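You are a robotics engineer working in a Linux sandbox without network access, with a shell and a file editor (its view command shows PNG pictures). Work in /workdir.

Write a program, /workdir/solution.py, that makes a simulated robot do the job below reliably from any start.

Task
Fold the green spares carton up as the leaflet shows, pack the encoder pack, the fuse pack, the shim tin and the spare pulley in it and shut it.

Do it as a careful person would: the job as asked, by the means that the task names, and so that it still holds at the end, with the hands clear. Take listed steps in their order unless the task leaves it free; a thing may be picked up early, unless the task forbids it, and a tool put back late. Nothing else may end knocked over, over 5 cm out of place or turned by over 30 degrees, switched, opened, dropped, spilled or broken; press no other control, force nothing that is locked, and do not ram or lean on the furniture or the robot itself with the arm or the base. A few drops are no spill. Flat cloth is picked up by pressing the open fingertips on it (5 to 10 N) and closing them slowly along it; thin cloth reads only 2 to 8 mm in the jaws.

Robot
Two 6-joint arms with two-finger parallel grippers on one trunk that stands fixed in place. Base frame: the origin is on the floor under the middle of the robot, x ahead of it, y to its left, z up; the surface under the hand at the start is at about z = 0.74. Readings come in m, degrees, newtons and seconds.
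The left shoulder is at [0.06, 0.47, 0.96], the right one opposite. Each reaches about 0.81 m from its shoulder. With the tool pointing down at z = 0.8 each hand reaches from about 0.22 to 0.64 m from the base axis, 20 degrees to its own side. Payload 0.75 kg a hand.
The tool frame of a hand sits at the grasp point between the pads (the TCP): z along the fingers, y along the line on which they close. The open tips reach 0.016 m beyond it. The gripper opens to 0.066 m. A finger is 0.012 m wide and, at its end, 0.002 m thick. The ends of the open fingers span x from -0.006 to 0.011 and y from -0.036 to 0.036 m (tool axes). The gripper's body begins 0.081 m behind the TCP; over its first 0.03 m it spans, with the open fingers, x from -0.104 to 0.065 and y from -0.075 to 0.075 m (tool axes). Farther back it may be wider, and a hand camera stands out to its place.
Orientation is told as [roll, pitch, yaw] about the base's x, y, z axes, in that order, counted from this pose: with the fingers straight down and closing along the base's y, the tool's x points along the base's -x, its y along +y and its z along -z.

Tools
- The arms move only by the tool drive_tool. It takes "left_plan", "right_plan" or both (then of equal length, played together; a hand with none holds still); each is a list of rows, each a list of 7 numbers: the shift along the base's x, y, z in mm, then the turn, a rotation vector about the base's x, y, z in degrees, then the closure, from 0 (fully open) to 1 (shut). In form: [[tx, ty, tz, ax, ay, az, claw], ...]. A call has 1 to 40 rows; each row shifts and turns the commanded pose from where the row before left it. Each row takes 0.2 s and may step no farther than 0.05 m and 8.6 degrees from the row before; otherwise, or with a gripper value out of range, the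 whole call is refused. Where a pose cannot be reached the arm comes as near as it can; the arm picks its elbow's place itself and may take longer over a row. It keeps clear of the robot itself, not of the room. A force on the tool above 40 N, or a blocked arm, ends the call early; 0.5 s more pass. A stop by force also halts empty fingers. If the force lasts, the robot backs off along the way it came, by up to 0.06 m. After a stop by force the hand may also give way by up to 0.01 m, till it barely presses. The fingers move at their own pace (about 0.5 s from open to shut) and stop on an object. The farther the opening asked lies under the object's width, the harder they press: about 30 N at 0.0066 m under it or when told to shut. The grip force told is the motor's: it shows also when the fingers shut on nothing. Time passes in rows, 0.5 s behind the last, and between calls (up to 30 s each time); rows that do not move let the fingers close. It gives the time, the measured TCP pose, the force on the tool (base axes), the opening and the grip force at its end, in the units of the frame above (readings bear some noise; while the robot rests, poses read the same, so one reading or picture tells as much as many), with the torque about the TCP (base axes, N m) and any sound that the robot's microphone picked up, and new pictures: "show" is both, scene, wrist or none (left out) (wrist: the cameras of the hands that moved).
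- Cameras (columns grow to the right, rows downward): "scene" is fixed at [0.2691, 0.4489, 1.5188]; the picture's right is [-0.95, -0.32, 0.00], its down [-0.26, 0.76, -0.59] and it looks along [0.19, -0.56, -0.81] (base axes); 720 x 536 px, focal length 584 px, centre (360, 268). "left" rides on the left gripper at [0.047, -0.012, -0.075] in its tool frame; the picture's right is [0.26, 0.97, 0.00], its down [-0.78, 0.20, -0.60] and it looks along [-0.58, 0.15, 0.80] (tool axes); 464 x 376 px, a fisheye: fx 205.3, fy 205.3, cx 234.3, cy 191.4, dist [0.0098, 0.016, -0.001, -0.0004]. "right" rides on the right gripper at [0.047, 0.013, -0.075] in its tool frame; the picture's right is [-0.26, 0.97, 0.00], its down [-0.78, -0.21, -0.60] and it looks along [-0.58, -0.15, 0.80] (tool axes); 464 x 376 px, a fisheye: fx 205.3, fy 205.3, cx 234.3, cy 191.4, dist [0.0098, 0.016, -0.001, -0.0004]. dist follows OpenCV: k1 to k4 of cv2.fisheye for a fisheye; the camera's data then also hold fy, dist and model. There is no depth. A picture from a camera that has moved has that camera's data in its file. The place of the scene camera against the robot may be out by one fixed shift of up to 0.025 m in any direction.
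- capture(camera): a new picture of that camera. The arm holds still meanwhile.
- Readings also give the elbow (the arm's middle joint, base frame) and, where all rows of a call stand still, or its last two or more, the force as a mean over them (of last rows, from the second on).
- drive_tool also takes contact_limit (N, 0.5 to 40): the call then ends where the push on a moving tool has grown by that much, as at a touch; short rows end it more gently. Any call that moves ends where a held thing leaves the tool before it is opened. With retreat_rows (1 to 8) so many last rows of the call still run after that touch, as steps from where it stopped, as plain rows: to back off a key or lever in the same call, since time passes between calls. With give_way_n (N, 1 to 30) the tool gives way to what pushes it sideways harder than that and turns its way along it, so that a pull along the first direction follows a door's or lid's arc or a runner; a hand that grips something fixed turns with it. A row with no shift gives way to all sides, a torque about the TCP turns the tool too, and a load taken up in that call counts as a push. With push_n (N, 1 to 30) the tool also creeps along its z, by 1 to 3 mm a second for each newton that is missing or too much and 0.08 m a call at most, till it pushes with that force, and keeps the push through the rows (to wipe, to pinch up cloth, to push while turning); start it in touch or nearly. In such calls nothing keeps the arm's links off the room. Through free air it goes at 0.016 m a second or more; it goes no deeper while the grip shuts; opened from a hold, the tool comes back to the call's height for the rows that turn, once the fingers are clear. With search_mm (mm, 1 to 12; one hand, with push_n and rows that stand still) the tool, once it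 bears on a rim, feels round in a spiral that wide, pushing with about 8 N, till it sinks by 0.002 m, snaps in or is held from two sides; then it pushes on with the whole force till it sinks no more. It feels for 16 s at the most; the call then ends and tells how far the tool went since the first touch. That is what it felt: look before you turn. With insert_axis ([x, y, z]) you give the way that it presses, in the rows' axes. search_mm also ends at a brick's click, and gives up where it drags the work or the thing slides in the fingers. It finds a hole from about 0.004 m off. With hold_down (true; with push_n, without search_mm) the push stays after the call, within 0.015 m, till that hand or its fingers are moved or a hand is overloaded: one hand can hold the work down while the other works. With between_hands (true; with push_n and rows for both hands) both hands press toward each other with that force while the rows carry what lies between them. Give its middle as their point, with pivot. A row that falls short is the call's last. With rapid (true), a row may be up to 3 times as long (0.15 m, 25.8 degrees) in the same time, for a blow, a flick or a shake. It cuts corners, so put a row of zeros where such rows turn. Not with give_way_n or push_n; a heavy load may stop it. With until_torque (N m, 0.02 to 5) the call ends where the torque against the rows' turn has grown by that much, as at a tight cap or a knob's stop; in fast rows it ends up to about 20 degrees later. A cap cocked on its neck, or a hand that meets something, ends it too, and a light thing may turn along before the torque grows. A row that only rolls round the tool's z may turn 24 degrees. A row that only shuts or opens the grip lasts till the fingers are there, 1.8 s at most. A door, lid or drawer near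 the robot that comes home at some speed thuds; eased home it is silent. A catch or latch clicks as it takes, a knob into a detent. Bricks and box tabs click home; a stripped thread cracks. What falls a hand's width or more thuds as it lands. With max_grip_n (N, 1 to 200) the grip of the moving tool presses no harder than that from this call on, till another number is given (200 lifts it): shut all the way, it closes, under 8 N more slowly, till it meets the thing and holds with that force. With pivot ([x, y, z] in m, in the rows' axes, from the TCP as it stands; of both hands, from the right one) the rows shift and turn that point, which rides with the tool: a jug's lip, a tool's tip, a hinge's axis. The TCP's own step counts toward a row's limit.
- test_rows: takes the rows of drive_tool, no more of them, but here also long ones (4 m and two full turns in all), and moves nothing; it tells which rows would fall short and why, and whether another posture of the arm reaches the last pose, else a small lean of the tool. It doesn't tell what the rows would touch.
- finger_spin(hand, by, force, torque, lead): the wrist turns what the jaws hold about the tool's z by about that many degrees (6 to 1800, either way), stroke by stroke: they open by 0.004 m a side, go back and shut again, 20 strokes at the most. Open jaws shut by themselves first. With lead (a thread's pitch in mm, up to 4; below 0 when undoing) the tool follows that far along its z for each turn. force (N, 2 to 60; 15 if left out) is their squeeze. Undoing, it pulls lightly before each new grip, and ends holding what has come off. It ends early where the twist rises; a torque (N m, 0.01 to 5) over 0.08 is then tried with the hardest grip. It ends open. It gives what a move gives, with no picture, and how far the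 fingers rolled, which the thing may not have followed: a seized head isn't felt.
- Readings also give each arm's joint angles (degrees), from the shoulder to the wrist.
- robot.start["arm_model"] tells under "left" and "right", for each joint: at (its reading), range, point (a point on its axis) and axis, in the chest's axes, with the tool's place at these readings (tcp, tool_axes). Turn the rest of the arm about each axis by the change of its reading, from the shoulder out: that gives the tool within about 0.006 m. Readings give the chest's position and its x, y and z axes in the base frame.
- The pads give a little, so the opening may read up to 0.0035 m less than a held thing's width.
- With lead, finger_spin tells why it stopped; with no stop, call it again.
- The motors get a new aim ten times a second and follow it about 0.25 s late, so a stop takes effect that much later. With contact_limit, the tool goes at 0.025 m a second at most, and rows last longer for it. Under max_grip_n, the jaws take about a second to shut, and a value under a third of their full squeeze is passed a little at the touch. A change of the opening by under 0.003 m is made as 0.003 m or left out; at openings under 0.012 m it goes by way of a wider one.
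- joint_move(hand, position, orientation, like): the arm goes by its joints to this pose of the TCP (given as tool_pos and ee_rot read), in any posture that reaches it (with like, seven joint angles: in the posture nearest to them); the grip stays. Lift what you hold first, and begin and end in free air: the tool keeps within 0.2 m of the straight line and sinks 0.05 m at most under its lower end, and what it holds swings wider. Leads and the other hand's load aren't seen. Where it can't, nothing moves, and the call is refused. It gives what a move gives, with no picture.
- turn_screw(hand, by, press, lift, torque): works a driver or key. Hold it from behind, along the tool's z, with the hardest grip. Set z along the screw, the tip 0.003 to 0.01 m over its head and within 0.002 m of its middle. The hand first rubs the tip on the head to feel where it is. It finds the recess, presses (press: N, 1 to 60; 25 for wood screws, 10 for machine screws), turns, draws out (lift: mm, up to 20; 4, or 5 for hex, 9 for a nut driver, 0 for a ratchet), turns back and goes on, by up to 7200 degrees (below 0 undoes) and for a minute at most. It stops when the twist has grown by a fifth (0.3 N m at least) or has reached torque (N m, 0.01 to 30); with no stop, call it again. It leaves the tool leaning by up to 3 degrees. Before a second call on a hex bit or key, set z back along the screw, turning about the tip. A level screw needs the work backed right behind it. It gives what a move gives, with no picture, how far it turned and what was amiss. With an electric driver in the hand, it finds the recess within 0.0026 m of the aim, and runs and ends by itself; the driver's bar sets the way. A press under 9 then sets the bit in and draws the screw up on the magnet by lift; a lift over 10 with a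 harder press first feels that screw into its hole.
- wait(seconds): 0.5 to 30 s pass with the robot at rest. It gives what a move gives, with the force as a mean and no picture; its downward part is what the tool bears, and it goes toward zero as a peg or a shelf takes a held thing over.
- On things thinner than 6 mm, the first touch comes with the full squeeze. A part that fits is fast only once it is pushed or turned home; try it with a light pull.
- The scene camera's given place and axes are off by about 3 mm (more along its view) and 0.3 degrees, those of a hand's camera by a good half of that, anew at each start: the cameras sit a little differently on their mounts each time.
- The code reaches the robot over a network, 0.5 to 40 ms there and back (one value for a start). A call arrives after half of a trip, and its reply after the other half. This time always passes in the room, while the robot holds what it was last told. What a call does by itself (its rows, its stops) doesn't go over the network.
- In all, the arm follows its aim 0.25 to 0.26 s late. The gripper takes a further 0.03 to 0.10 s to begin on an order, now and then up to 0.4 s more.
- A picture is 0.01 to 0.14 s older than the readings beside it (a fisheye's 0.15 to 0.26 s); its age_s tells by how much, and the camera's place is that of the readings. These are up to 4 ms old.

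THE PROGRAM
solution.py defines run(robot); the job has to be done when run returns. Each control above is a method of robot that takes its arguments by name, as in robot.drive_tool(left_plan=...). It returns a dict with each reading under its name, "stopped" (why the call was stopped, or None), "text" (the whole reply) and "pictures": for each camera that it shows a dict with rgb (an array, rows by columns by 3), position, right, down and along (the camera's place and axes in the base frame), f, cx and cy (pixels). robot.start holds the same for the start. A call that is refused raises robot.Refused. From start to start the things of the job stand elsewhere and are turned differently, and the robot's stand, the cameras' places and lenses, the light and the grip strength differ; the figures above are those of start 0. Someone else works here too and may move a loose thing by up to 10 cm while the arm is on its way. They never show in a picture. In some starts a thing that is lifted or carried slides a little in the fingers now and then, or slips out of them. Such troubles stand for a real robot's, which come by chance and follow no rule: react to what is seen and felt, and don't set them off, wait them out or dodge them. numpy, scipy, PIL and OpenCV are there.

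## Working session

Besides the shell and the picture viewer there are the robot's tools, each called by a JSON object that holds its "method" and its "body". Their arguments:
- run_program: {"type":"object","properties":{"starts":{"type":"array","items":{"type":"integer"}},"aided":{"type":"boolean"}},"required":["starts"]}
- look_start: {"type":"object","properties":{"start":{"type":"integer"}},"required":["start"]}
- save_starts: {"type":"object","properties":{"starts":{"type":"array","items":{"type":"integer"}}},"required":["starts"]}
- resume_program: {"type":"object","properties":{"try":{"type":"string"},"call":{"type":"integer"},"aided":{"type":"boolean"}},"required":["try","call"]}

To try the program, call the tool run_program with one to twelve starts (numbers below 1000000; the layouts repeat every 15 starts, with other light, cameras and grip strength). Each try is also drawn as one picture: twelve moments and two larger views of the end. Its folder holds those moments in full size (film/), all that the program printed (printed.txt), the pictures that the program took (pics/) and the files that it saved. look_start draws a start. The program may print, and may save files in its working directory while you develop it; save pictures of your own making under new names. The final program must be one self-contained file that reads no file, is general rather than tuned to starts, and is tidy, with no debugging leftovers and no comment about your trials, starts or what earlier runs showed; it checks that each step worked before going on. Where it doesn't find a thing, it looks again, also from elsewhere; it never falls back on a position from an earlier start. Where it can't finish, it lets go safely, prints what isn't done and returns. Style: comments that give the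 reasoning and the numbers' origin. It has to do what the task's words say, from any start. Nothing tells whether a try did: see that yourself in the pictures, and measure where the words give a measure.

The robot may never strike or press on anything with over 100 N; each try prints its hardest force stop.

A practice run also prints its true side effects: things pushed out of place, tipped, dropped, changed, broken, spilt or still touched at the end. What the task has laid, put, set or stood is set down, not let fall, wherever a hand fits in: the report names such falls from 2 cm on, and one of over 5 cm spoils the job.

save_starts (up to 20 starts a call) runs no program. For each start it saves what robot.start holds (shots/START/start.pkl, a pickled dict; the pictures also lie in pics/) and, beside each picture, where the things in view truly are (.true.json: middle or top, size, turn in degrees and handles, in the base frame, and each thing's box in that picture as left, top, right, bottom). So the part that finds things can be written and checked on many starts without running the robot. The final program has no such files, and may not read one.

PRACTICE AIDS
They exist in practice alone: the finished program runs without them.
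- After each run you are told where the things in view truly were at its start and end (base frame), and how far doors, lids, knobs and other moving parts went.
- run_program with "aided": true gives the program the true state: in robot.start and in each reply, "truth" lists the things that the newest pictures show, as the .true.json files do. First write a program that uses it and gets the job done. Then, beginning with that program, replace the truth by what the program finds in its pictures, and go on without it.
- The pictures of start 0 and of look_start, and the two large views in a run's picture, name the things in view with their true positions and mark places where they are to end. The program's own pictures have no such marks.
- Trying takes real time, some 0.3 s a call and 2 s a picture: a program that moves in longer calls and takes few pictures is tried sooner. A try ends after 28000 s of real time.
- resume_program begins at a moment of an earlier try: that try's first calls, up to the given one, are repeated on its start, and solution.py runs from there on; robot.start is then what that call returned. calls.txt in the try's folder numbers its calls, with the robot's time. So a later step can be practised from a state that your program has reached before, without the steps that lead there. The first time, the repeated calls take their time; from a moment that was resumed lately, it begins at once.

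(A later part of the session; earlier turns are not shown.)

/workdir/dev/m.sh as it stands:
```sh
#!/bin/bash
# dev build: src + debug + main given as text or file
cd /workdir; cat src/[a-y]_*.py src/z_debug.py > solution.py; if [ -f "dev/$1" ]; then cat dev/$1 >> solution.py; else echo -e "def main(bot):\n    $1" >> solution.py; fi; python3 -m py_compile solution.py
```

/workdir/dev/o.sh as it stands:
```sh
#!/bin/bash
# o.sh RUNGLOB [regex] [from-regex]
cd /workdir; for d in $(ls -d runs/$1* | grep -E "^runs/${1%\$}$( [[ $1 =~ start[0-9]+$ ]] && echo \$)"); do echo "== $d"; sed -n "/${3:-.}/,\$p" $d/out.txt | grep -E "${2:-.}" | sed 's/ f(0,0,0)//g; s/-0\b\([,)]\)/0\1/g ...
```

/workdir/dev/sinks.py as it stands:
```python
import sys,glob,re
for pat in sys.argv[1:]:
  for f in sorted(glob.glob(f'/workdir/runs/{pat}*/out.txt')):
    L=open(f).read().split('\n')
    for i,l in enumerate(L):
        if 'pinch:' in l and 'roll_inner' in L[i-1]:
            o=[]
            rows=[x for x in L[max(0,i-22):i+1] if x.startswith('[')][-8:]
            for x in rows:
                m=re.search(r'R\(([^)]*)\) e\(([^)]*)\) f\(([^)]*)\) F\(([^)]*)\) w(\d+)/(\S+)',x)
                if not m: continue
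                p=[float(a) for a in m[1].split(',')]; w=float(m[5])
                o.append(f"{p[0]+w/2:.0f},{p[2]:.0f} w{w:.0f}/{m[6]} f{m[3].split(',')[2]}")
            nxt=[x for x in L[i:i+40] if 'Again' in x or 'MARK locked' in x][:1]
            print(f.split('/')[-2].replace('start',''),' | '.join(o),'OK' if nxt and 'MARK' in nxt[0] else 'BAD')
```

```bash
cd /workdir; W=210 dev/o.sh 081 ">>|slide|Again|NOW|NEAR|STOP|pinch|ok|END|FAIL"; python3 dev/sinks.py 081
```

```text
== runs/081_start7
   >> #0 hold:1315 r m0.76 fix(0.7,-1.0,2.5,0.7,-0.1,0.3) true (393,50,-5) est (-0.8,-2.2,0.1)  ls=85 rs=86 lfe=83 rfe=84~79 lbe=-43 rbe=-44 fw=51
   >> #1 hold:1315 l m0.82 fix(-2.3,-1.6,-2.2,0.2,-2.6,-1.1) true (393,49,-5) est (1.0,-0.2,0.2)  ls=85 rs=82 lfe=83 rfe=82 lbe=-43 rbe=-44 fw=51
[380] slide:1362 R(-16,28,7) e(7.2,5.3,0.8) f(-3,-1,-9) F(10,-6,6) w66/0 L(93,-29,6) e(2.6,-4.5,0.7) f(-2,2,-9) F(-6,-6,14) w66/0 
[381] slide:1362 R(-17,27,7) e(5.9,4.9,0.6) f(-2,-5,-9) F(3,7,5) w66/0 L(93,-28,6) e(2.2,-3.9,0.7) f(-1,4,-9) F(-10,-10,15) w65/0 
[382] slide:1362 R(-39,16,8) e(-15.6,-6.5,1.0) f(-2,-8,-9) F(-1,4,2) w66/0 L(84,-16,6) e(-6.6,8.0,0.5) f(-1,5,-9) F(-7,-7,12) w66/0 
[384] slide:1370 R(-19,30,17) e(-0.6,-0.0,-2.7) F(4,-10,-6) w66/0 L(93,-27,15) e(-2.0,0.2,-3.4) F(15,4,-6) w66/0 
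[386] slide:1371 R(-19,31,74) e(0.0,0.2,-2.8) F(0,1,-5) w66/0 L(93,-27,73) e(0.0,-0.6,-1.8) F(1,1,-5) w66/0 
   >> #2 slide:1372 l m0.90 fix(-0.1,-0.4,-1.7,0.2,-2.7,-1.4) true (373,56,-16) est (3.9,2.3,-0.4)  ls=82 rs=80 lfe=81 rfe=77 lbe=-43 rbe=-42 fw=45~53
NOW
   >> #3 hold:1315 r m0.85 fix(2.8,0.1,1.7,2.0,0.6,-0.2) true (373,56,-16) est (0.4,0.6,0.4)  ls=82 rs=80 lfe=81 rfe=77 lbe=-43 rbe=-35 fw=45~51
   >> #4 hold:1315 l m0.81 fix(-1.6,-1.0,-2.8,0.1,-2.5,-1.1) true (373,56,-16) est (1.1,0.3,-0.1)  ls=82 rs=78 lfe=81 rfe=77 lbe=-43 rbe=-34 fw=45~51
[408] slide:1362 R(26,58,6) e(-11.5,-3.5,-0.9) f(2,2,-9) F(-8,2,12) w66/0 L(115,-34,5) e(-0.6,-1.3,-0.9) f(3,1,-9) F(9,5,3) w66/0 
[409] slide:1362 R(28,59,6) e(-10.1,-3.1,-1.0) f(4,2,-9) F(-10,5,15) w66/0 L(116,-34,5) e(-0.1,-1.4,-0.9) f(4,1,-9) F(6,1,2) w66/0 
[410] slide:1362 R(34,61,6) e(-3.4,-0.8,-0.7) f(5,2,-9) F(-8,3,16) w66/0 L(116,-35,4) e(0.3,-1.9,-1.1) f(5,2,-9) F(-1,1,1) w66/0 
[412] slide:1370 R(-5,32,16) e(0.1,0.1,-2.7) F(8,-9,-5) w66/0 L(100,-39,12) e(-0.8,-1.1,-4.3) F(10,8,-7) w66/0 
[413] slide:1371 R(-4,33,73) e(0.4,0.7,-2.9) F(1,-1,-6) w66/0 L(99,-39,70) e(-1.0,-0.3,-2.6) F(1,0,-4) w66/0 
   >> #5 slide:1372 l m0.88 fix(-0.0,-2.8,-1.8,0.4,-2.6,0.7) true (387,29,-6) est (5.2,-4.7,1.4)  ls=82 rs=78 lfe=81 rfe=77 lbe=-43 rbe=-24~-37 fw=45~51
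   >> #6 square_sides:1584 r m0.87 fix(3.6,-2.1,1.2,1.2,-0.9,-0.2) true (387,29,-6) est (0.6,-1.6,-0.1)  ls=82 rs=78 lfe=81 rfe=77 lbe=-43 rbe=-24~-32 fw=45~51
   >> #7 square_sides:1584 l m0.94 fix(-1.6,-0.2,-4.2,0.9,-1.7,-0.5) true (387,29,-6) est (0.6,-1.7,-0.1)  ls=82 rs=78 lfe=81 rfe=77 lbe=-43 rbe=-24~-32 fw=45
   >> #8 hold:1315 l m0.79 fix(-1.5,-1.9,-0.9,0.4,-2.1,-0.5) true (388,30,-7) est (1.0,-0.7,0.8)  ls=92 rs=92 lfe=88~82 rfe=88~79 lbe=-43 rbe=-24~-31 fw=45
   >> #9 roll_inner_wall:1620 r m0.83 fix(0.4,-0.7,0.4,1.6,0.2,0.4) true (389,29,-7) est (3.5,-0.2,0.1)  ls=92 rs=92 lfe=88~82 rfe=88~85 lbe=-43 rbe=-24~-31 fw=45
[455] roll_inner_wall:1627 R(-43,57,17) e(0.0,0.0,0.0) F(-2,5,0) w38/2 L(59,-28,7) e(0.0,0.0,0.0) F(2,0,2) w66/0 STOP stopped in row 1 (right hand): the held thing left the tool; the commanded pose is now the m
[460] pinch:918 R(-53,52,9) e(4.3,-3.9,4.4) f(0,0,-1) F(4,-9,2) w15/24 
[462] pinch:920 R(-56,52,9) e(-3.2,-0.1,-2.3) f(0,0,3) F(-6,11,-1) w8/25 
   >> #10 press_tabs_home:1637 l m0.90 fix(-1.5,-1.2,-1.4,-0.1,-2.4,-0.9) true (395,28,-6) est (1.1,0.9,-0.2)  lbe=-43 rbe=-24~-31 wt=71~75 iw=109~105
   >> #11 lock_front:1670 r m0.85 fix(1.1,-0.9,-0.2,1.6,0.4,0.2) true (394,28,-7) est (2.7,0.1,0.2)  lbe=-43 rbe=-24~-31
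ok True
END t=478 calls=292 pics=12 real=144 cpu=4 from 22:54:05
081_7 -32,30 w43/0 f-3 | -27,24 w38/0 f-4 | -26,18 w37/5 f-4 | -24,17 w38/2 f0 | -24,12 w38/3 f-3 | -22,12 w39/5 f0 | -26,11 w36/4 f-1 | -46,9 w15/24 f-1 BAD
```

```bash
cd /workdir; dev/m.sh "job(bot)"
```

```text
(no output)
```

{"method": "run_program", "body": {"starts": [11,20,7,23,27,28], "aided": true}}

```text
start 11: the program ran to its end; ended at 1243 s after 761 calls; force stops 1, the hardest at 40 N; side effects: kit box front is still touched; kit box lid is still touched; picture: runs/082_start11/film.png
truly, at the start (base frame, m): green spares carton middle [0.357, 0.089, 0.741], turned -98.0 degrees; encoder pack middle [0.456, 0.271, 0.749], turned -116.0 degrees; green spares carton inside top [0.359, 0.088, 0.743], turned -98.0 degrees; fuse pack middle [0.31, -0.125, 0.749], turned 5.0 degrees; shim tin middle [0.336, -0.244, 0.749], turned 46.0 degrees; spare pulley middle [0.311, 0.277, 0.748], turned 69.0 degrees; green spares carton right side middle [0.341, -0.023, 0.741], turned to 0.0 degrees (shut 90.0, open 0.0); green spares carton right back ear middle [0.422, -0.035, 0.741], turned to 0.0 degrees (shut 90.0, open 0.0); green spares carton right front ear middle [0.256, -0.011, 0.741], turned to -0.0 degrees (shut 90.0, open 0.0); green spares carton left side middle [0.373, 0.201, 0.741], turned to 0.0 degrees (shut 90.0, open 0.0); green spares carton right lid wing middle [0.504, -0.037, 0.741], turned to 0.0 degrees (shut 90.0, open 0.0); green spares carton left back ear middle [0.455, 0.188, 0.741], turned to 0.0 degrees (shut 90.0, open 0.0); green spares carton left front ear middle [0.289, 0.213, 0.741], turned to -0.0 degrees (shut 90.0, open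 0.0); yellow tray middle [0.405, 0.37, 0.752], turned -180.0 degrees; green spares carton back wall middle [0.439, 0.077, 0.741], turned to -0.0 degrees (shut 90.0, open 0.0); green spares carton front wall middle [0.275, 0.101, 0.741], turned to -0.0 degrees (shut 90.0, open 0.0)
truly, at the end (base frame, m): green spares carton middle [0.395, -0.039, 0.741], turned -3.0 degrees; encoder pack middle [0.347, -0.055, 0.752], turned -96.0 degrees; green spares carton inside top [0.396, -0.037, 0.743], turned -3.0 degrees; fuse pack middle [0.453, -0.052, 0.752], turned 88.0 degrees; shim tin middle [0.396, -0.021, 0.752], turned 118.0 degrees; spare pulley middle [0.403, -0.073, 0.751], turned 139.0 degrees; green spares carton wall top middle [0.392, -0.097, 0.785], turned to 82.9 degrees (shut 90.0, open 0.0); green spares carton lid middle [0.397, -0.008, 0.822], turned to 61.7 degrees (shut 90.0, open 0.0); green spares carton front wall middle [0.392, -0.101, 0.763], turned to 89.6 degrees (shut 90.0, open 0.0); green spares carton inner wall middle [0.392, -0.094, 0.764], turned to 96.1 degrees (shut 90.0, open 0.0); green spares carton lid flap middle [0.394, -0.06, 0.874], turned to -9.0 degrees (shut 90.0, open 0.0); green spares carton right lid wing middle [0.477, -0.024, 0.813], turned to 114.6 degrees (shut 90.0, open 0.0); green spares carton back wall middle [0.399, 0.028, 0.762], turned to 75.3 degrees (shut 90.0, open 0.0); green spares carton left lid wing middle [0.311, -0.016, 0.812], turned to 94.8 degrees (shut 90.0, open 0.0); green spares carton left back ear middle [0.332, 0.022, 0.762], turned to 91.1 degrees (shut 90.0, open 0.0); green spares carton right back ear middle [0.47, -0.001, 0.762], turned to 131.6 degrees (shut 90.0, open 0.0)
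truly, parts that move: green spares carton right side turns from 90 (shut) to 0 (open) degrees: 0 at the start, 0 to 160.6 on the way, 91.8 at the end; green spares carton right back ear turns from 90 (shut) to 0 (open) degrees: 0 at the start, -77.6 to 163 on the way, 131.6 at the end; green spares carton right front ear turns from 90 (shut) to 0 (open) degrees: -0 at the start, -77.6 to 141.6 on the way, 89.6 at the end; green spares carton left side turns from 90 (shut) to 0 (open) degrees: 0 at the start, 0 to 160 on the way, 91.8 at the end; green spares carton right lid wing turns from 90 (shut) to 0 (open) degrees: 0 at the start, 0 to 172 on the way, 114.6 at the end; green spares carton left back ear turns from 90 (shut) to 0 (open) degrees: 0 at the start, -76.3 to 158.4 on the way, 91.1 at the end; green spares carton left front ear turns from 90 (shut) to 0 (open) degrees: -0 at the start, -76.4 to 142.8 on the way, 89.6 at the end; green spares carton back wall turns from 90 (shut) to 0 (open) degrees: -0 at the start, -0.1 to 90.8 on the way, 75.3 at the end

start 20: the program ran to its end; ended at 1191 s after 689 calls; force stops 0; side effects: none; picture: runs/082_start20/film.png
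truly, at the start (base frame, m): green spares carton middle [0.387, 0.055, 0.741], turned -110.0 degrees; encoder pack middle [0.444, 0.228, 0.749], turned -24.0 degrees; green spares carton inside top [0.389, 0.055, 0.743], turned -110.0 degrees; fuse pack middle [0.524, -0.185, 0.749], turned 56.0 degrees; shim tin middle [0.347, -0.206, 0.749], turned -114.0 degrees; spare pulley middle [0.584, 0.209, 0.748], turned -45.0 degrees; green spares carton left front ear middle [0.345, 0.19, 0.741], turned to -0.0 degrees (shut 90.0, open 0.0); green spares carton left side middle [0.425, 0.162, 0.741], turned to 0.0 degrees (shut 90.0, open 0.0); green spares carton right side middle [0.349, -0.051, 0.741], turned to 0.0 degrees (shut 90.0, open 0.0); green spares carton right back ear middle [0.427, -0.079, 0.741], turned to 0.0 degrees (shut 90.0, open 0.0); green spares carton right front ear middle [0.269, -0.023, 0.741], turned to -0.0 degrees (shut 90.0, open 0.0); green spares carton front wall middle [0.309, 0.083, 0.741], turned to -0.0 degrees (shut 90.0, open 0.0); green spares carton left back ear middle [0.503, 0.134, 0.741], turned to 0.0 degrees (shut 90.0, open 0.0); green spares carton wall top middle [0.285, 0.092, 0.741], turned to -0.0 degrees (shut 90.0, open 0.0); yellow tray middle [0.405, 0.32, 0.752], turned -180.0 degrees; green spares carton inner wall middle [0.262, 0.1, 0.741], turned to 0.0 degrees (shut 90.0, open 0.0)
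truly, at the end (base frame, m): green spares carton inside top [0.39, -0.026, 0.743], turned 0.0 degrees; green spares carton wall top middle [0.39, -0.086, 0.785], turned to 82.7 degrees (shut 90.0, open 0.0); green spares carton front wall middle [0.39, -0.089, 0.763], turned to 89.4 degrees (shut 90.0, open 0.0); green spares carton inner wall middle [0.39, -0.082, 0.764], turned to 96.3 degrees (shut 90.0, open 0.0); green spares carton lid flap middle [0.39, -0.078, 0.766], turned to 86.2 degrees (shut 90.0, open 0.0); yellow tray middle [0.405, 0.321, 0.752], turned -180.0 degrees; scrap tray middle [0.505, -0.32, 0.754], turned -90.0 degrees; green spares carton lid middle [0.39, -0.02, 0.784], turned to 93.3 degrees (shut 90.0, open 0.0); green spares carton back wall middle [0.39, 0.035, 0.763], turned to 87.2 degrees (shut 90.0, open 0.0); green spares carton right side middle [0.481, -0.027, 0.763], turned to 91.2 degrees (shut 90.0, open 0.0); green spares carton left lid wing middle [0.306, -0.024, 0.768], turned to 100.1 degrees (shut 90.0, open 0.0); green spares carton left side middle [0.299, -0.028, 0.763], turned to 91.1 degrees (shut 90.0, open 0.0); green wheel middle [0.455, -0.48, 0.901], turned -90.0 degrees; roller spacer middle [0.455, -0.48, 0.92], turned -90.0 degrees; orange wheel middle [0.455, -0.48, 0.863], turned -90.0 degrees; roller spacer middle [0.455, -0.48, 0.845], turned -90.0 degrees
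truly, parts that move: green spares carton left front ear turns from 90 (shut) to 0 (open) degrees: -0 at the start, -78.1 to 143.7 on the way, 89.6 at the end; green spares carton left side turns from 90 (shut) to 0 (open) degrees: 0 at the start, 0 to 160.7 on the way, 91.1 at the end; green spares carton right side turns from 90 (shut) to 0 (open) degrees: 0 at the start, 0 to 160.6 on the way, 91.2 at the end; green spares carton right back ear turns from 90 (shut) to 0 (open) degrees: 0 at the start, -78.5 to 162 on the way, 89.4 at the end; green spares carton right front ear turns from 90 (shut) to 0 (open) degrees: -0 at the start, -78.6 to 144 on the way, 89.6 at the end; green spares carton front wall turns from 90 (shut) to 0 (open) degrees: -0 at the start, -0 to 90.7 on the way, 89.4 at the end; green spares carton left back ear turns from 90 (shut) to 0 (open) degrees: 0 at the start, -78.1 to 162.3 on the way, 89.7 at the end; green spares carton wall top turns from 90 (shut) to 0 (open) degrees: -0 at the start, -0 to 97.6 on the way, 82.7 at the end

start 7: the program ran to its end; ended at 202 s after 129 calls; force stops 0; side effects: kit box right side is still touched; kit box left side is still touched; picture: runs/082_start7/film.png
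truly, at the start (base frame, m): green spares carton middle [0.378, 0.119, 0.741], turned -90.0 degrees; encoder pack middle [0.292, 0.309, 0.749], turned -34.0 degrees; green spares carton inside top [0.38, 0.119, 0.743], turned -90.0 degrees; fuse pack middle [0.341, -0.165, 0.749], turned 42.0 degrees; shim tin middle [0.561, -0.067, 0.749], turned 93.0 degrees; spare pulley middle [0.551, 0.32, 0.748], turned 26.0 degrees; green spares carton right side middle [0.379, 0.006, 0.741], turned to 0.0 degrees (shut 90.0, open 0.0); green spares carton right front ear middle [0.293, 0.005, 0.741], turned to -0.0 degrees (shut 90.0, open 0.0); green spares carton right back ear middle [0.461, 0.006, 0.741], turned to 0.0 degrees (shut 90.0, open 0.0); green spares carton front wall middle [0.295, 0.118, 0.741], turned to -0.0 degrees (shut 90.0, open 0.0); green spares carton left side middle [0.377, 0.232, 0.741], turned to 0.0 degrees (shut 90.0, open 0.0); yellow tray middle [0.405, 0.42, 0.752], turned -180.0 degrees; scrap tray middle [0.505, -0.22, 0.754], turned -90.0 degrees; green spares carton wall top middle [0.27, 0.118, 0.741], turned to -0.0 degrees (shut 90.0, open 0.0); green spares carton left back ear middle [0.46, 0.232, 0.741], turned to 0.0 degrees (shut 90.0, open 0.0); green spares carton inner wall middle [0.245, 0.118, 0.741], turned to 0.0 degrees (shut 90.0, open 0.0)
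truly, at the end (base frame, m): green spares carton middle [0.397, 0.059, 0.792], turned -91.0 degrees; encoder pack middle [0.292, 0.309, 0.749], turned -34.0 degrees; green spares carton inside top [0.398, 0.06, 0.793], turned -91.0 degrees; fuse pack middle [0.339, -0.228, 0.749], turned -2.0 degrees; shim tin middle [0.42, -0.23, 0.749], turned 93.0 degrees; spare pulley middle [0.551, 0.32, 0.748], turned 26.0 degrees; green spares carton left side middle [0.398, 0.157, 0.742], turned to 32.5 degrees (shut 90.0, open 0.0); green spares carton right side middle [0.396, -0.035, 0.854], turned to 3.6 degrees (shut 90.0, open 0.0); green spares carton left back ear middle [0.48, 0.156, 0.742], turned to 0.1 degrees (shut 90.0, open 0.0); green spares carton right front ear middle [0.31, -0.034, 0.854], turned to -0.0 degrees (shut 90.0, open 0.0); green spares carton left front ear middle [0.312, 0.158, 0.742], turned to 0.1 degrees (shut 90.0, open 0.0); green spares carton right back ear middle [0.478, -0.036, 0.854], turned to -0.1 degrees (shut 90.0, open 0.0); green spares carton back wall middle [0.48, 0.06, 0.794], turned to 8.8 degrees (shut 90.0, open 0.0); green spares carton front wall middle [0.313, 0.06, 0.792], turned to 1.9 degrees (shut 90.0, open 0.0); green spares carton wall top middle [0.289, 0.061, 0.793], turned to -0.1 degrees (shut 90.0, open 0.0); green spares carton left lid wing middle [0.559, 0.155, 0.753], turned to 4.5 degrees (shut 90.0, open 0.0)
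truly, parts that move: green spares carton right side turns from 90 (shut) to 0 (open) degrees: 0 at the start, -0.1 to 4.1 on the way, 3.6 at the end; green spares carton right front ear turns from 90 (shut) to 0 (open) degrees: -0 at the start, -0.3 to 0.6 on the way, -0 at the end; green spares carton right back ear turns from 90 (shut) to 0 (open) degrees: 0 at the start, -0.1 to 0.1 on the way, -0.1 at the end; green spares carton front wall turns from 90 (shut) to 0 (open) degrees: -0 at the start, -0 to 2 on the way, 1.9 at the end; green spares carton left side turns from 90 (shut) to 0 (open) degrees: 0 at the start, 0 to 32.5 on the way, 32.5 at the end; green spares carton wall top turns from 90 (shut) to 0 (open) degrees: -0 at the start, -0.1 to -0 on the way, -0.1 at the end; green spares carton left back ear turns from 90 (shut) to 0 (open) degrees: 0 at the start, 0 to 0.1 on the way, 0.1 at the end; green spares carton inner wall turns from 90 (shut) to 0 (open) degrees: 0 at the start, -0.1 to 0 on the way, -0.1 at the end

start 23: the program ran to its end; ended at 1027 s after 586 calls; force stops 0; side effects: none; picture: runs/082_start23/film.png
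truly, at the start (base frame, m): green spares carton middle [0.36, 0.066, 0.741], turned -88.0 degrees; encoder pack middle [0.38, 0.245, 0.749], turned -176.0 degrees; green spares carton inside top [0.362, 0.066, 0.743], turned -88.0 degrees; fuse pack middle [0.467, -0.102, 0.749], turned 11.0 degrees; shim tin middle [0.394, -0.143, 0.749], turned -23.0 degrees; spare pulley middle [0.497, 0.239, 0.748], turned -131.0 degrees; yellow tray middle [0.405, 0.37, 0.752], turned -180.0 degrees; green spares carton left back ear middle [0.439, 0.182, 0.741], turned to 0.0 degrees (shut 90.0, open 0.0); green spares carton left side middle [0.356, 0.179, 0.741], turned to 0.0 degrees (shut 90.0, open 0.0); green spares carton right front ear middle [0.279, -0.05, 0.741], turned to -0.0 degrees (shut 90.0, open 0.0); green spares carton left lid wing middle [0.52, 0.175, 0.741], turned to 0.0 degrees (shut 90.0, open 0.0); green spares carton right side middle [0.364, -0.047, 0.741], turned to 0.0 degrees (shut 90.0, open 0.0); green spares carton front wall middle [0.277, 0.063, 0.741], turned to -0.0 degrees (shut 90.0, open 0.0); green spares carton wall top middle [0.252, 0.062, 0.741], turned to -0.0 degrees (shut 90.0, open 0.0); green spares carton inner wall middle [0.228, 0.062, 0.741], turned to 0.0 degrees (shut 90.0, open 0.0); green spares carton left front ear middle [0.271, 0.176, 0.741], turned to -0.0 degrees (shut 90.0, open 0.0)
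truly, at the end (base frame, m): green spares carton wall top middle [0.393, -0.077, 0.785], turned to 83.2 degrees (shut 90.0, open 0.0); green spares carton front wall middle [0.392, -0.081, 0.763], turned to 89.4 degrees (shut 90.0, open 0.0); green spares carton lid flap middle [0.393, -0.069, 0.771], turned to 87.4 degrees (shut 90.0, open 0.0); scrap tray middle [0.505, -0.27, 0.754], turned -90.0 degrees; green spares carton back wall middle [0.399, 0.044, 0.763], turned to 86.9 degrees (shut 90.0, open 0.0); yellow tray middle [0.405, 0.37, 0.752], turned -180.0 degrees; green spares carton lid middle [0.396, -0.012, 0.786], turned to 91.1 degrees (shut 90.0, open 0.0); green wheel middle [0.455, -0.43, 0.901], turned -90.0 degrees; roller spacer middle [0.455, -0.43, 0.92], turned -90.0 degrees; roller spacer middle [0.455, -0.43, 0.882], turned -90.0 degrees; roller bearing middle [0.455, -0.43, 0.937], turned -90.0 degrees; orange wheel middle [0.455, -0.43, 0.863], turned -90.0 degrees; roller thumb nut middle [0.455, -0.43, 0.95], turned -90.0 degrees; roller spacer middle [0.455, -0.43, 0.845], turned -90.0 degrees; green wheel middle [0.455, -0.43, 0.826], turned -90.0 degrees; green spares carton right side middle [0.487, -0.024, 0.763], turned to 90.7 degrees (shut 90.0, open 0.0)
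truly, parts that move: green spares carton left back ear turns from 90 (shut) to 0 (open) degrees: 0 at the start, -78.7 to 162 on the way, 89.6 at the end; green spares carton left side turns from 90 (shut) to 0 (open) degrees: 0 at the start, 0 to 160.7 on the way, 91.7 at the end; green spares carton right front ear turns from 90 (shut) to 0 (open) degrees: -0 at the start, -78.4 to 140.7 on the way, 89.6 at the end; green spares carton left lid wing turns from 90 (shut) to 0 (open) degrees: 0 at the start, 0 to 169.1 on the way, 96.4 at the end; green spares carton right side turns from 90 (shut) to 0 (open) degrees: 0 at the start, 0 to 160.6 on the way, 90.7 at the end; green spares carton front wall turns from 90 (shut) to 0 (open) degrees: -0 at the start, -0 to 90.7 on the way, 89.4 at the end; green spares carton wall top turns from 90 (shut) to 0 (open) degrees: -0 at the start, -0 to 98.2 on the way, 83.2 at the end; green spares carton inner wall turns from 90 (shut) to 0 (open) degrees: 0 at the start, 0 to 109.5 on the way, 96.5 at the end

start 27: the program ran to its end; ended at 1057 s after 601 calls; force stops 0; side effects: none; picture: runs/082_start27/film.png
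truly, at the start (base frame, m): green spares carton middle [0.402, 0.104, 0.741], turned -69.0 degrees; encoder pack middle [0.38, 0.312, 0.749], turned -115.0 degrees; green spares carton inside top [0.404, 0.105, 0.743], turned -69.0 degrees; fuse pack middle [0.536, -0.042, 0.749], turned -166.0 degrees; shim tin middle [0.34, -0.104, 0.749], turned 12.0 degrees; spare pulley middle [0.304, 0.338, 0.748], turned -174.0 degrees; green spares carton inner wall middle [0.279, 0.057, 0.741], turned to -0.0 degrees (shut 90.0, open 0.0); green spares carton right front ear middle [0.363, -0.032, 0.741], turned to -0.0 degrees (shut 90.0, open 0.0); green spares carton wall top middle [0.302, 0.066, 0.741], turned to -0.0 degrees (shut 90.0, open 0.0); green spares carton front wall middle [0.325, 0.074, 0.741], turned to -0.0 degrees (shut 90.0, open 0.0); yellow tray middle [0.455, 0.42, 0.752], turned -180.0 degrees; green spares carton left back ear middle [0.439, 0.239, 0.741], turned to 0.0 degrees (shut 90.0, open 0.0); green spares carton right side middle [0.443, -0.001, 0.741], turned to 0.0 degrees (shut 90.0, open 0.0); green spares carton left side middle [0.362, 0.21, 0.741], turned to 0.0 degrees (shut 90.0, open 0.0); green spares carton left lid wing middle [0.519, 0.259, 0.741], turned to 0.0 degrees (shut 90.0, open 0.0); stamp middle [0.325, 0.55, 0.764], turned 90.0 degrees
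truly, at the end (base frame, m): green spares carton inside top [0.393, -0.032, 0.743], turned -1.0 degrees; green spares carton wall top middle [0.392, -0.093, 0.785], turned to 83.3 degrees (shut 90.0, open 0.0); green spares carton front wall middle [0.392, -0.096, 0.763], turned to 89.4 degrees (shut 90.0, open 0.0); green spares carton inner wall middle [0.392, -0.089, 0.764], turned to 95.7 degrees (shut 90.0, open 0.0); green spares carton lid flap middle [0.392, -0.084, 0.761], turned to 83.6 degrees (shut 90.0, open 0.0); green spares carton lid middle [0.393, -0.027, 0.781], turned to 95.9 degrees (shut 90.0, open 0.0); scrap tray middle [0.555, -0.22, 0.754], turned -90.0 degrees; green wheel middle [0.505, -0.38, 0.901], turned -90.0 degrees; roller spacer middle [0.505, -0.38, 0.92], turned -90.0 degrees; roller spacer middle [0.505, -0.38, 0.882], turned -90.0 degrees; roller bearing middle [0.505, -0.38, 0.937], turned -90.0 degrees; green spares carton right side middle [0.484, -0.036, 0.763], turned to 91.6 degrees (shut 90.0, open 0.0); orange wheel middle [0.505, -0.38, 0.863], turned -90.0 degrees; roller thumb nut middle [0.505, -0.38, 0.95], turned -90.0 degrees; roller spacer middle [0.505, -0.38, 0.845], turned -90.0 degrees; green wheel middle [0.505, -0.38, 0.826], turned -90.0 degrees
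truly, parts that move: green spares carton inner wall turns from 90 (shut) to 0 (open) degrees: -0 at the start, -0 to 109.9 on the way, 95.7 at the end; green spares carton right front ear turns from 90 (shut) to 0 (open) degrees: -0 at the start, -78.6 to 143 on the way, 89.6 at the end; green spares carton wall top turns from 90 (shut) to 0 (open) degrees: -0 at the start, -0 to 98.3 on the way, 83.3 at the end; green spares carton front wall turns from 90 (shut) to 0 (open) degrees: -0 at the start, -0 to 90.7 on the way, 89.4 at the end; green spares carton left back ear turns from 90 (shut) to 0 (open) degrees: 0 at the start, -74.6 to 151.9 on the way, 89.6 at the end; green spares carton right side turns from 90 (shut) to 0 (open) degrees: 0 at the start, 0 to 160.6 on the way, 91.6 at the end; green spares carton left side turns from 90 (shut) to 0 (open) degrees: 0 at the start, 0 to 159.5 on the way, 91.6 at the end; green spares carton left lid wing turns from 90 (shut) to 0 (open) degrees: 0 at the start, 0 to 166.7 on the way, 95.8 at the end

start 28: the program ran to its end; ended at 1047 s after 587 calls; force stops 0; side effects: none; picture: runs/082_start28/film.png
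truly, at the start (base frame, m): green spares carton middle [0.401, -0.005, 0.741], turned -90.0 degrees; encoder pack middle [0.282, 0.165, 0.749], turned -58.0 degrees; green spares carton inside top [0.403, -0.005, 0.743], turned -90.0 degrees; fuse pack middle [0.343, -0.231, 0.749], turned -85.0 degrees; shim tin middle [0.512, -0.162, 0.749], turned 178.0 degrees; spare pulley middle [0.508, 0.212, 0.748], turned -80.0 degrees; green spares carton right front ear middle [0.316, -0.118, 0.741], turned to -0.0 degrees (shut 90.0, open 0.0); green spares carton right side middle [0.402, -0.118, 0.741], turned to 0.0 degrees (shut 90.0, open 0.0); green spares carton left front ear middle [0.315, 0.108, 0.741], turned to -0.0 degrees (shut 90.0, open 0.0); green spares carton left side middle [0.401, 0.109, 0.741], turned to 0.0 degrees (shut 90.0, open 0.0); green spares carton front wall middle [0.318, -0.005, 0.741], turned to -0.0 degrees (shut 90.0, open 0.0); green spares carton wall top middle [0.293, -0.005, 0.741], turned to -0.0 degrees (shut 90.0, open 0.0); green spares carton inner wall middle [0.269, -0.005, 0.741], turned to 0.0 degrees (shut 90.0, open 0.0); green spares carton right back ear middle [0.484, -0.117, 0.741], turned to 0.0 degrees (shut 90.0, open 0.0); green spares carton left back ear middle [0.483, 0.109, 0.741], turned to 0.0 degrees (shut 90.0, open 0.0); yellow tray middle [0.405, 0.32, 0.752], turned -180.0 degrees
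truly, at the end (base frame, m): green spares carton inside top [0.395, -0.033, 0.743], turned -3.0 degrees; green spares carton wall top middle [0.392, -0.093, 0.785], turned to 83.4 degrees (shut 90.0, open 0.0); green spares carton front wall middle [0.392, -0.096, 0.763], turned to 89.4 degrees (shut 90.0, open 0.0); green spares carton inner wall middle [0.392, -0.089, 0.764], turned to 95.6 degrees (shut 90.0, open 0.0); green spares carton lid flap middle [0.393, -0.085, 0.767], turned to 86.7 degrees (shut 90.0, open 0.0); yellow tray middle [0.405, 0.32, 0.752], turned -180.0 degrees; scrap tray middle [0.505, -0.32, 0.754], turned -90.0 degrees; green spares carton lid middle [0.396, -0.027, 0.785], turned to 92.8 degrees (shut 90.0, open 0.0); green spares carton back wall middle [0.399, 0.028, 0.763], turned to 87.1 degrees (shut 90.0, open 0.0); green spares carton right side middle [0.486, -0.039, 0.763], turned to 91.0 degrees (shut 90.0, open 0.0); green spares carton left lid wing middle [0.309, -0.025, 0.769], turned to 91.7 degrees (shut 90.0, open 0.0); green spares carton left side middle [0.304, -0.03, 0.763], turned to 91.2 degrees (shut 90.0, open 0.0); green wheel middle [0.455, -0.48, 0.901], turned -90.0 degrees; roller spacer middle [0.455, -0.48, 0.92], turned -90.0 degrees; roller bearing middle [0.455, -0.48, 0.937], turned -90.0 degrees; orange wheel middle [0.455, -0.48, 0.863], turned -90.0 degrees
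truly, parts that move: green spares carton right front ear turns from 90 (shut) to 0 (open) degrees: -0 at the start, -77.5 to 140.4 on the way, 89.6 at the end; green spares carton right side turns from 90 (shut) to 0 (open) degrees: 0 at the start, 0 to 160.3 on the way, 91 at the end; green spares carton left front ear turns from 90 (shut) to 0 (open) degrees: -0 at the start, -78.4 to 142.3 on the way, 89.6 at the end; green spares carton left side turns from 90 (shut) to 0 (open) degrees: 0 at the start, 0 to 160.6 on the way, 91.2 at the end; green spares carton front wall turns from 90 (shut) to 0 (open) degrees: -0 at the start, -0 to 90.7 on the way, 89.4 at the end; green spares carton wall top turns from 90 (shut) to 0 (open) degrees: -0 at the start, -0 to 98.5 on the way, 83.4 at the end; green spares carton inner wall turns from 90 (shut) to 0 (open) degrees: 0 at the start, 0 to 108.7 on the way, 95.6 at the end; green spares carton right back ear turns from 90 (shut) to 0 (open) degrees: 0 at the start, -77.5 to 163.6 on the way, 90.4 at the end
```

```bash
cd /workdir; W=200 dev/o.sh 082 "Again|FAIL|CRASH|END|packed|end\+30|STOP"; python3 dev/sinks.py 082
```

```text
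== runs/082_start11
packed {'enc': '(-5,48,178)', 'fus': '(25,-48,1)', 'shi': '(33,3,-1)', 'spa': '(-19,-7,1)'}
Again Trying to shut the lid: the carton does not look as expected shut_lid:2075 _look:2273 look:981
Again Trying to shut the lid: the carton does not look as expected shut_lid:2075 _look:2273 look:981
Again Trying to shut the lid: the tuck does not go behind the front wall shut_lid:2063 tuck_in:2056
[1243] swing_lid_over:1991 L(14,-13,96) e(0.0,0.0,0.0) F(-5,-6,-2) w0/1 R(-76,-8,34) e(0.0,0.0,0.0) F(-2,2,2) w0/16 STOP stopped in row 2 (left hand): the force on the tool passed its limit at 40 N (t
Again Trying to shut the lid: stopped in row 2 (left hand): the force on the tool passed its limit at 40 N (the readings are from after the stop); the commanded pose is now the measured one shut_lid:2
FAIL gave up: shut the lid 2317
END t=1243 calls=761 pics=109 real=1565 cpu=61 from 22:57:31
== runs/082_start20
[34] lay_aside:1259 R(458,-231,44) e(0.0,0.0,0.0) F(-3,-2,0) w0/0 STOP stopped in row 6 (right hand): the held thing left the tool; the commanded pose is now the measured one 
Again Trying to clear a place: stopped in row 6 (right hand): the held thing left the tool; the commanded pose is now the measured one make_room:1280 lay_aside:1259 glide:946
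[76] lay_aside:1259 R(308,-243,46) e(0.0,0.0,0.0) F(1,1,-1) w20/0 STOP stopped in row 5 (right hand): the held thing left the tool; the commanded pose is now the measured one 
Again Trying to clear a place: stopped in row 5 (right hand): the held thing left the tool; the commanded pose is now the measured one make_room:1280 lay_aside:1259 glide:946
[532] roll_inner_wall:1627 R(-45,56,9) e(0.0,0.0,0.0) F(-3,5,0) w37/2 L(62,-22,7) e(0.0,0.0,0.0) F(2,0,2) w66/0 STOP stopped in row 1 (right hand): the held thing left the tool; the commanded pose is 
[974] put_in:1919 R(301,-244,45) e(0.0,0.0,0.0) F(0,0,2) w21/0 STOP stopped in row 5 (right hand): the held thing left the tool; the commanded pose is now the measured one 
Again Trying to pack the shim tin: stopped in row 5 (right hand): the held thing left the tool; the commanded pose is now the measured one pack:1905 put_in:1919 glide:946
packed {'enc': '(-6,50,178)', 'fus': '(24,-49,4)', 'shi': '(35,1,0)', 'spa': '(-16,-7,1)'}
   >> #104 end+30 true (390,-27,90) est None  lbe=90 rbe=89 wt=83 iw=96 bw=87 l=93 llw=101 rlw=102 lf=86
END t=1190 calls=689 pics=105 real=1332 cpu=42 from 22:57:29
== runs/082_start23
Again Trying to clear a place: the shim tin is not in the fingers make_room:1280 pick_up:1198 check_held:1208
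[404] roll_inner_wall:1627 R(-46,55,7) e(0.0,0.0,0.0) F(2,-3,1) w36/3 L(56,-28,7) e(0.0,0.0,0.0) F(-5,-3,1) w66/0 STOP stopped in row 1 (right hand): the held thing left the tool; the commanded pose i
packed {'enc': '(-7,49,1)', 'fus': '(26,-49,1)', 'shi': '(32,1,1)', 'spa': '(-21,-5,0)'}
   >> #88 end+30 true (396,-19,87) est None  lbe=90 rbe=89 wt=83 iw=96 bw=87 l=91 llw=96 rlw=97 lf=87
END t=1027 calls=586 pics=89 real=1161 cpu=34 from 22:57:31
== runs/082_start27
packed {'enc': '(-13,49,-2)', 'fus': '(26,-49,1)', 'shi': '(32,3,0)', 'spa': '(-22,-7,-2)'}
   >> #90 end+30 true (393,-34,89) est None  lbe=90 rbe=89 wt=83 iw=96 bw=87 l=96 llw=96 rlw=102 lf=84
END t=1057 calls=601 pics=91 real=1197 cpu=34 from 22:57:59
== runs/082_start28
[401] roll_inner_wall:1627 R(-43,57,6) e(0.0,0.0,0.0) F(1,-1,1) w37/2 L(66,-19,6) e(0.0,0.0,0.0) F(1,2,0) w66/1 STOP stopped in row 1 (right hand): the held thing left the tool; the commanded pose is 
[832] put_in:1919 R(391,-318,47) e(0.0,0.0,0.0) F(2,0,0) w20/0 STOP stopped in row 5 (right hand): the held thing left the tool; the commanded pose is now the measured one 
Again Trying to pack the shim tin: stopped in row 5 (right hand): the held thing left the tool; the commanded pose is now the measured one pack:1905 put_in:1919 glide:946
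packed {'enc': '(-10,49,177)', 'fus': '(27,-49,2)', 'shi': '(35,2,0)', 'spa': '(-17,-7,1)'}
   >> #85 end+30 true (395,-34,87) est None  lbe=90 rbe=90 wt=83 iw=96 bw=87 l=93 llw=92 rlw=96 lf=87
END t=1047 calls=587 pics=86 real=1155 cpu=33 from 22:57:57
== runs/082_start7
Again Trying to fold the right side up: the fingertip has slipped over the edge fold_side:1467 prise_up:1450
Again Trying to fold the right side up: the fingertip has slipped over the edge fold_side:1467 prise_up:1450
Again Trying to fold the right side up: the fingertip has slipped over the edge fold_side:1467 prise_up:1450
Again Trying to fold the right side up: the fingertip has slipped over the edge fold_side:1467 prise_up:1450
FAIL gave up: fold the right side up 2317
END t=202 calls=129 pics=29 real=246 cpu=13 from 22:57:30
082_11 -29,31 w56/0 f-6 | -31,32 w42/0 f-3 | -26,23 w37/5 f-6 | -24,19 w37/4 f-5 | -24,14 w37/4 f-6 | -24,10 w38/4 f-4 | -25,8 w36/2 f-3 | -43,8 w18/17 f-2 OK
082_20 -33,26 w42/0 f-6 | -26,24 w37/1 f-3 | -26,20 w37/1 f-3 | -27,13 w36/2 f-4 | -26,12 w37/3 f-1 | -26,9 w37/2 f0 | -30,4 w35/0 f-2 | -51,4 w8/33 f2 OK
082_23 -34,31 w42/0 f-3 | -26,24 w37/0 f-4 | -28,19 w37/1 f-4 | -27,15 w38/2 f-5 | -26,11 w38/4 f-3 | -28,7 w36/3 f0 | -28,2 w35/3 f-4 | -55,3 w8/19 f2 OK
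082_27 -30,30 w56/1 f-5 | -32,33 w42/0 f-2 | -26,24 w37/0 f-5 | -24,18 w37/1 f-5 | -23,13 w38/4 f-4 | -22,12 w39/4 f-2 | -24,9 w37/4 f-3 | -52,5 w8/26 f-2 OK
082_28 -32,33 w42/0 f-2 | -26,25 w37/0 f-5 | -26,20 w37/1 f-6 | -24,12 w38/4 f-7 | -24,10 w38/4 f-3 | -24,6 w37/2 f0 | -26,5 w35/0 f-3 | -53,5 w8/29 f1 OK
```

```bash
cd /workdir; W=230 dev/o.sh 082_start7 "." "MARK out" | head -60
```

```text
== runs/082_start7
MARK out call 51 t 77.0
[78] work_from:1344 R(-1,208,150) e(-1.4,-0.5,0.1) F(2,-1,-3) w66/0 L(-1,-191,151) e(0.1,0.5,1.0) F(-4,-1,-2) w66/0 
[82] hold:1315 L(1,-104,35) e(0.6,-0.3,-0.1) F(-4,-4,4) w66/0 
   >> #11 hold:1315 l m0.91 fix(-2.5,-2.5,-1.7,1.0,-2.1,-1.3) true (396,38,0) est (0.3,-2.4,0.1)  
[83] hold:1320 L(0,-103,34) e(-0.0,0.4,-0.9) F(6,4,-3) w66/0 
[84] press_down:1295 L(0,-103,11) e(-0.5,1.1,-1.1) F(-4,-2,3) w66/0 
[85] press_down:1296 L(-1,-103,6) e(-0.5,0.7,2.9) f(0,0,-6) F(-9,-9,19) w66/0 
[86] press_down:1300 L(-1,-103,6) e(-0.2,-0.2,0.2) f(0,0,-14) F(2,3,10) w66/0 
[88] prise_up:1430 R(-2,146,21) e(-1.6,0.1,-1.5) F(-4,5,4) w66/0 
   >> #12 prise_up:1430 r m0.84 fix(1.9,-0.6,2.2,1.1,-0.8,0.3) true (396,38,0) est (-2.2,-0.5,0.6)  
[90] prise_up:1432 R(0,144,23) e(-0.5,-2.2,0.7) F(-7,9,2) w66/0 
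   >> #13 prise_up:1432 r m0.92 fix(-2.6,0.3,2.1,0.7,0.4,0.9) true (396,38,0) est (-2.0,-0.5,0.7)  
[92] prise_up:1434 R(1,143,8) e(1.3,0.2,1.1) F(-2,2,2) w66/0 
[93] prise_up:1435 R(2,143,2) e(1.6,5.1,2.9) f(0,0,-1) F(-9,12,12) w66/0 
[94] prise_up:1447 R(1,134,2) e(1.0,-1.4,2.2) f(1,-9,-3) F(-9,17,7) w66/1 
[98] prise_up:1448 R(-15,90,111) e(-14.5,-19.1,3.0) f(1,-8,-3) F(-5,4,-2) w66/0 
Again Trying to fold the right side up: the fingertip has slipped over the edge fold_side:1467 prise_up:1450
[100] clear_hands:2123 R(-15,88,112) e(-0.4,-1.9,0.7) F(4,-5,-1) w66/0 L(3,-104,6) e(-0.1,0.2,0.1) F(-1,-1,2) w66/0 
[102] clear_hands:2130 R(-15,102,178) e(-0.4,-0.2,-1.8) F(1,-1,-5) w66/0 
[105] clear_hands:2130 L(3,-139,66) e(-0.8,-0.3,-1.3) F(6,4,-6) w66/0 
[109] survey:1080 L(351,190,240) e(0.5,0.2,-0.2) F(-6,6,-3) w66/0 R(349,-188,241) e(-0.6,2.4,1.3) F(7,7,1) w66/0 
[113] work_from:1344 R(-2,217,148) e(-0.3,0.1,-1.7) F(1,-1,4) w66/0 L(-2,-185,150) e(-0.0,-1.5,-0.4) F(1,0,3) w66/0 
[117] hold:1315 L(-1,-104,35) e(-1.2,-0.1,0.1) F(-5,-4,4) w66/0 
   >> #16 hold:1315 l m0.90 fix(-2.0,-0.5,-1.7,0.6,-2.4,-1.1) true (396,39,0) est (1.2,-0.3,-0.1)  ls=5~10 rs=1~4
[118] hold:1320 L(-1,-107,33) e(-0.4,1.3,-0.1) F(-4,-2,3) w66/0 
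[119] press_down:1295 L(0,-105,11) e(0.2,-1.2,-0.6) F(-5,-4,3) w66/0 
[120] press_down:1296 L(1,-105,6) e(1.1,-0.6,2.8) f(0,0,-6) F(-9,-7,18) w66/0 
[121] press_down:1300 L(1,-105,6) e(0.0,-0.0,0.1) f(0,0,-14) F(1,1,12) w66/0 
[123] prise_up:1430 R(-1,145,21) e(-1.0,-1.3,-1.2) F(-5,5,3) w66/0 
   >> #17 prise_up:1430 r m0.77 fix(-0.2,-1.4,-0.4,3.2,0.1,0.5) true (397,38,0) est (0.8,3.8,0.5) tilt 2 ls=2~9
[125] prise_up:1432 R(0,146,23) e(0.1,-0.5,0.6) F(-7,8,2) w66/0 
   >> #18 prise_up:1432 r m0.88 fix(-1.6,2.5,-2.7,3.1,1.3,0.6) true (397,38,0) est (0.9,3.6,0.5) tilt 2 ls=2~8
[126] prise_up:1434 R(0,143,8) e(0.4,-0.2,0.7) F(3,-2,4) w66/0 
[128] prise_up:1435 R(0,139,-2) e(0.2,0.9,-0.9) f(0,0,-1) F(-8,8,3) w66/0 
[129] prise_up:1447 R(-3,133,-3) e(-3.1,-2.1,-3.0) f(1,-9,-3) F(-9,19,3) w66/0 
[133] prise_up:1448 R(-7,98,109) e(-6.6,-11.0,1.0) f(1,-8,-3) F(-7,12,0) w66/0 
Again Trying to fold the right side up: the fingertip has slipped over the edge fold_side:1467 prise_up:1450
[134] clear_hands:2123 R(-6,98,109) e(0.4,0.1,0.5) F(-2,3,-3) w66/0 L(3,-103,7) e(0.5,0.7,0.6) F(1,-1,2) w66/0 
[136] clear_hands:2130 R(-6,112,176) e(-0.3,0.1,-2.0) F(0,0,-5) w66/0 
[139] clear_hands:2130 L(2,-137,66) e(-1.0,0.5,-1.5) F(7,4,-5) w66/0 
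[143] survey:1080 L(349,190,240) e(-1.0,0.4,0.0) F(-6,6,-3) w66/0 R(349,-189,241) e(-0.7,0.8,0.9) F(6,6,1) w66/0 
[147] work_from:1344 R(-4,216,148) e(-0.3,-0.6,-2.0) F(2,-1,3) w66/0 L(-5,-183,149) e(-0.8,-0.5,-1.4) F(2,0,4) w66/0 
[151] hold:1315 L(-1,-104,35) e(-0.8,0.1,-0.1) F(-5,-4,4) w66/0 
   >> #21 hold:1315 l m0.90 fix(-1.9,-0.5,-1.8,0.6,-2.4,-1.1) true (397,40,0) est (2.0,-0.1,-0.1)  ls=9
[152] hold:1320 L(1,-106,34) e(1.2,0.9,0.5) F(-4,-2,2) w66/0 
[153] press_down:1295 L(0,-105,12) e(-0.1,-1.2,-0.4) F(-5,-4,4) w66/0 
[154] press_down:1296 L(1,-105,6) e(0.6,-1.3,2.7) f(0,0,-6) F(-10,-10,20) w65/0 
[156] press_down:1300 L(0,-106,6) e(-0.2,-0.2,0.1) f(0,0,-14) F(2,2,12) w66/0 
[158] prise_up:1430 R(-1,145,22) e(-0.6,-0.8,0.2) F(-5,5,4) w66/0 
   >> #22 prise_up:1430 r m0.74 fix(-1.0,-2.6,-3.1,4.3,1.2,0.7) true (398,40,0) est (2.7,6.2,0.3) tilt 4 ls=4~12
[160] prise_up:1432 R(0,145,23) e(-0.4,-1.1,0.8) F(-8,8,2) w66/0 
   >> #23 prise_up:1432 r m0.87 fix(-1.4,4.6,-6.9,4.5,2.3,0.2) true (398,40,0) est (2.8,5.9,0.4) tilt 4 ls=4~11
[161] prise_up:1434 R(0,143,8) e(0.2,-0.7,1.3) F(2,-1,2) w66/0 
[162] prise_up:1435 R(1,139,-2) e(0.7,0.7,-1.2) f(0,0,-1) F(-7,9,2) w66/0 
[163] prise_up:1447 R(-4,133,-3) e(-3.5,-2.2,-2.7) f(1,-9,-3) F(-8,18,3) w66/1 
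[168] prise_up:1448 R(-9,95,108) e(-9.1,-13.3,0.1) f(1,-8,-3) F(-7,12,-1) w66/0 
Again Trying to fold the right side up: the fingertip has slipped over the edge fold_side:1467 prise_up:1450
[169] clear_hands:2123 R(-9,95,109) e(0.4,-0.3,1.3) F(-1,2,-2) w66/0 L(0,-100,7) e(0.5,0.7,0.8) F(2,1,2) w66/0 
[171] clear_hands:2130 R(-9,109,176) e(-0.7,0.0,-2.1) F(0,0,-5) w66/0 
```

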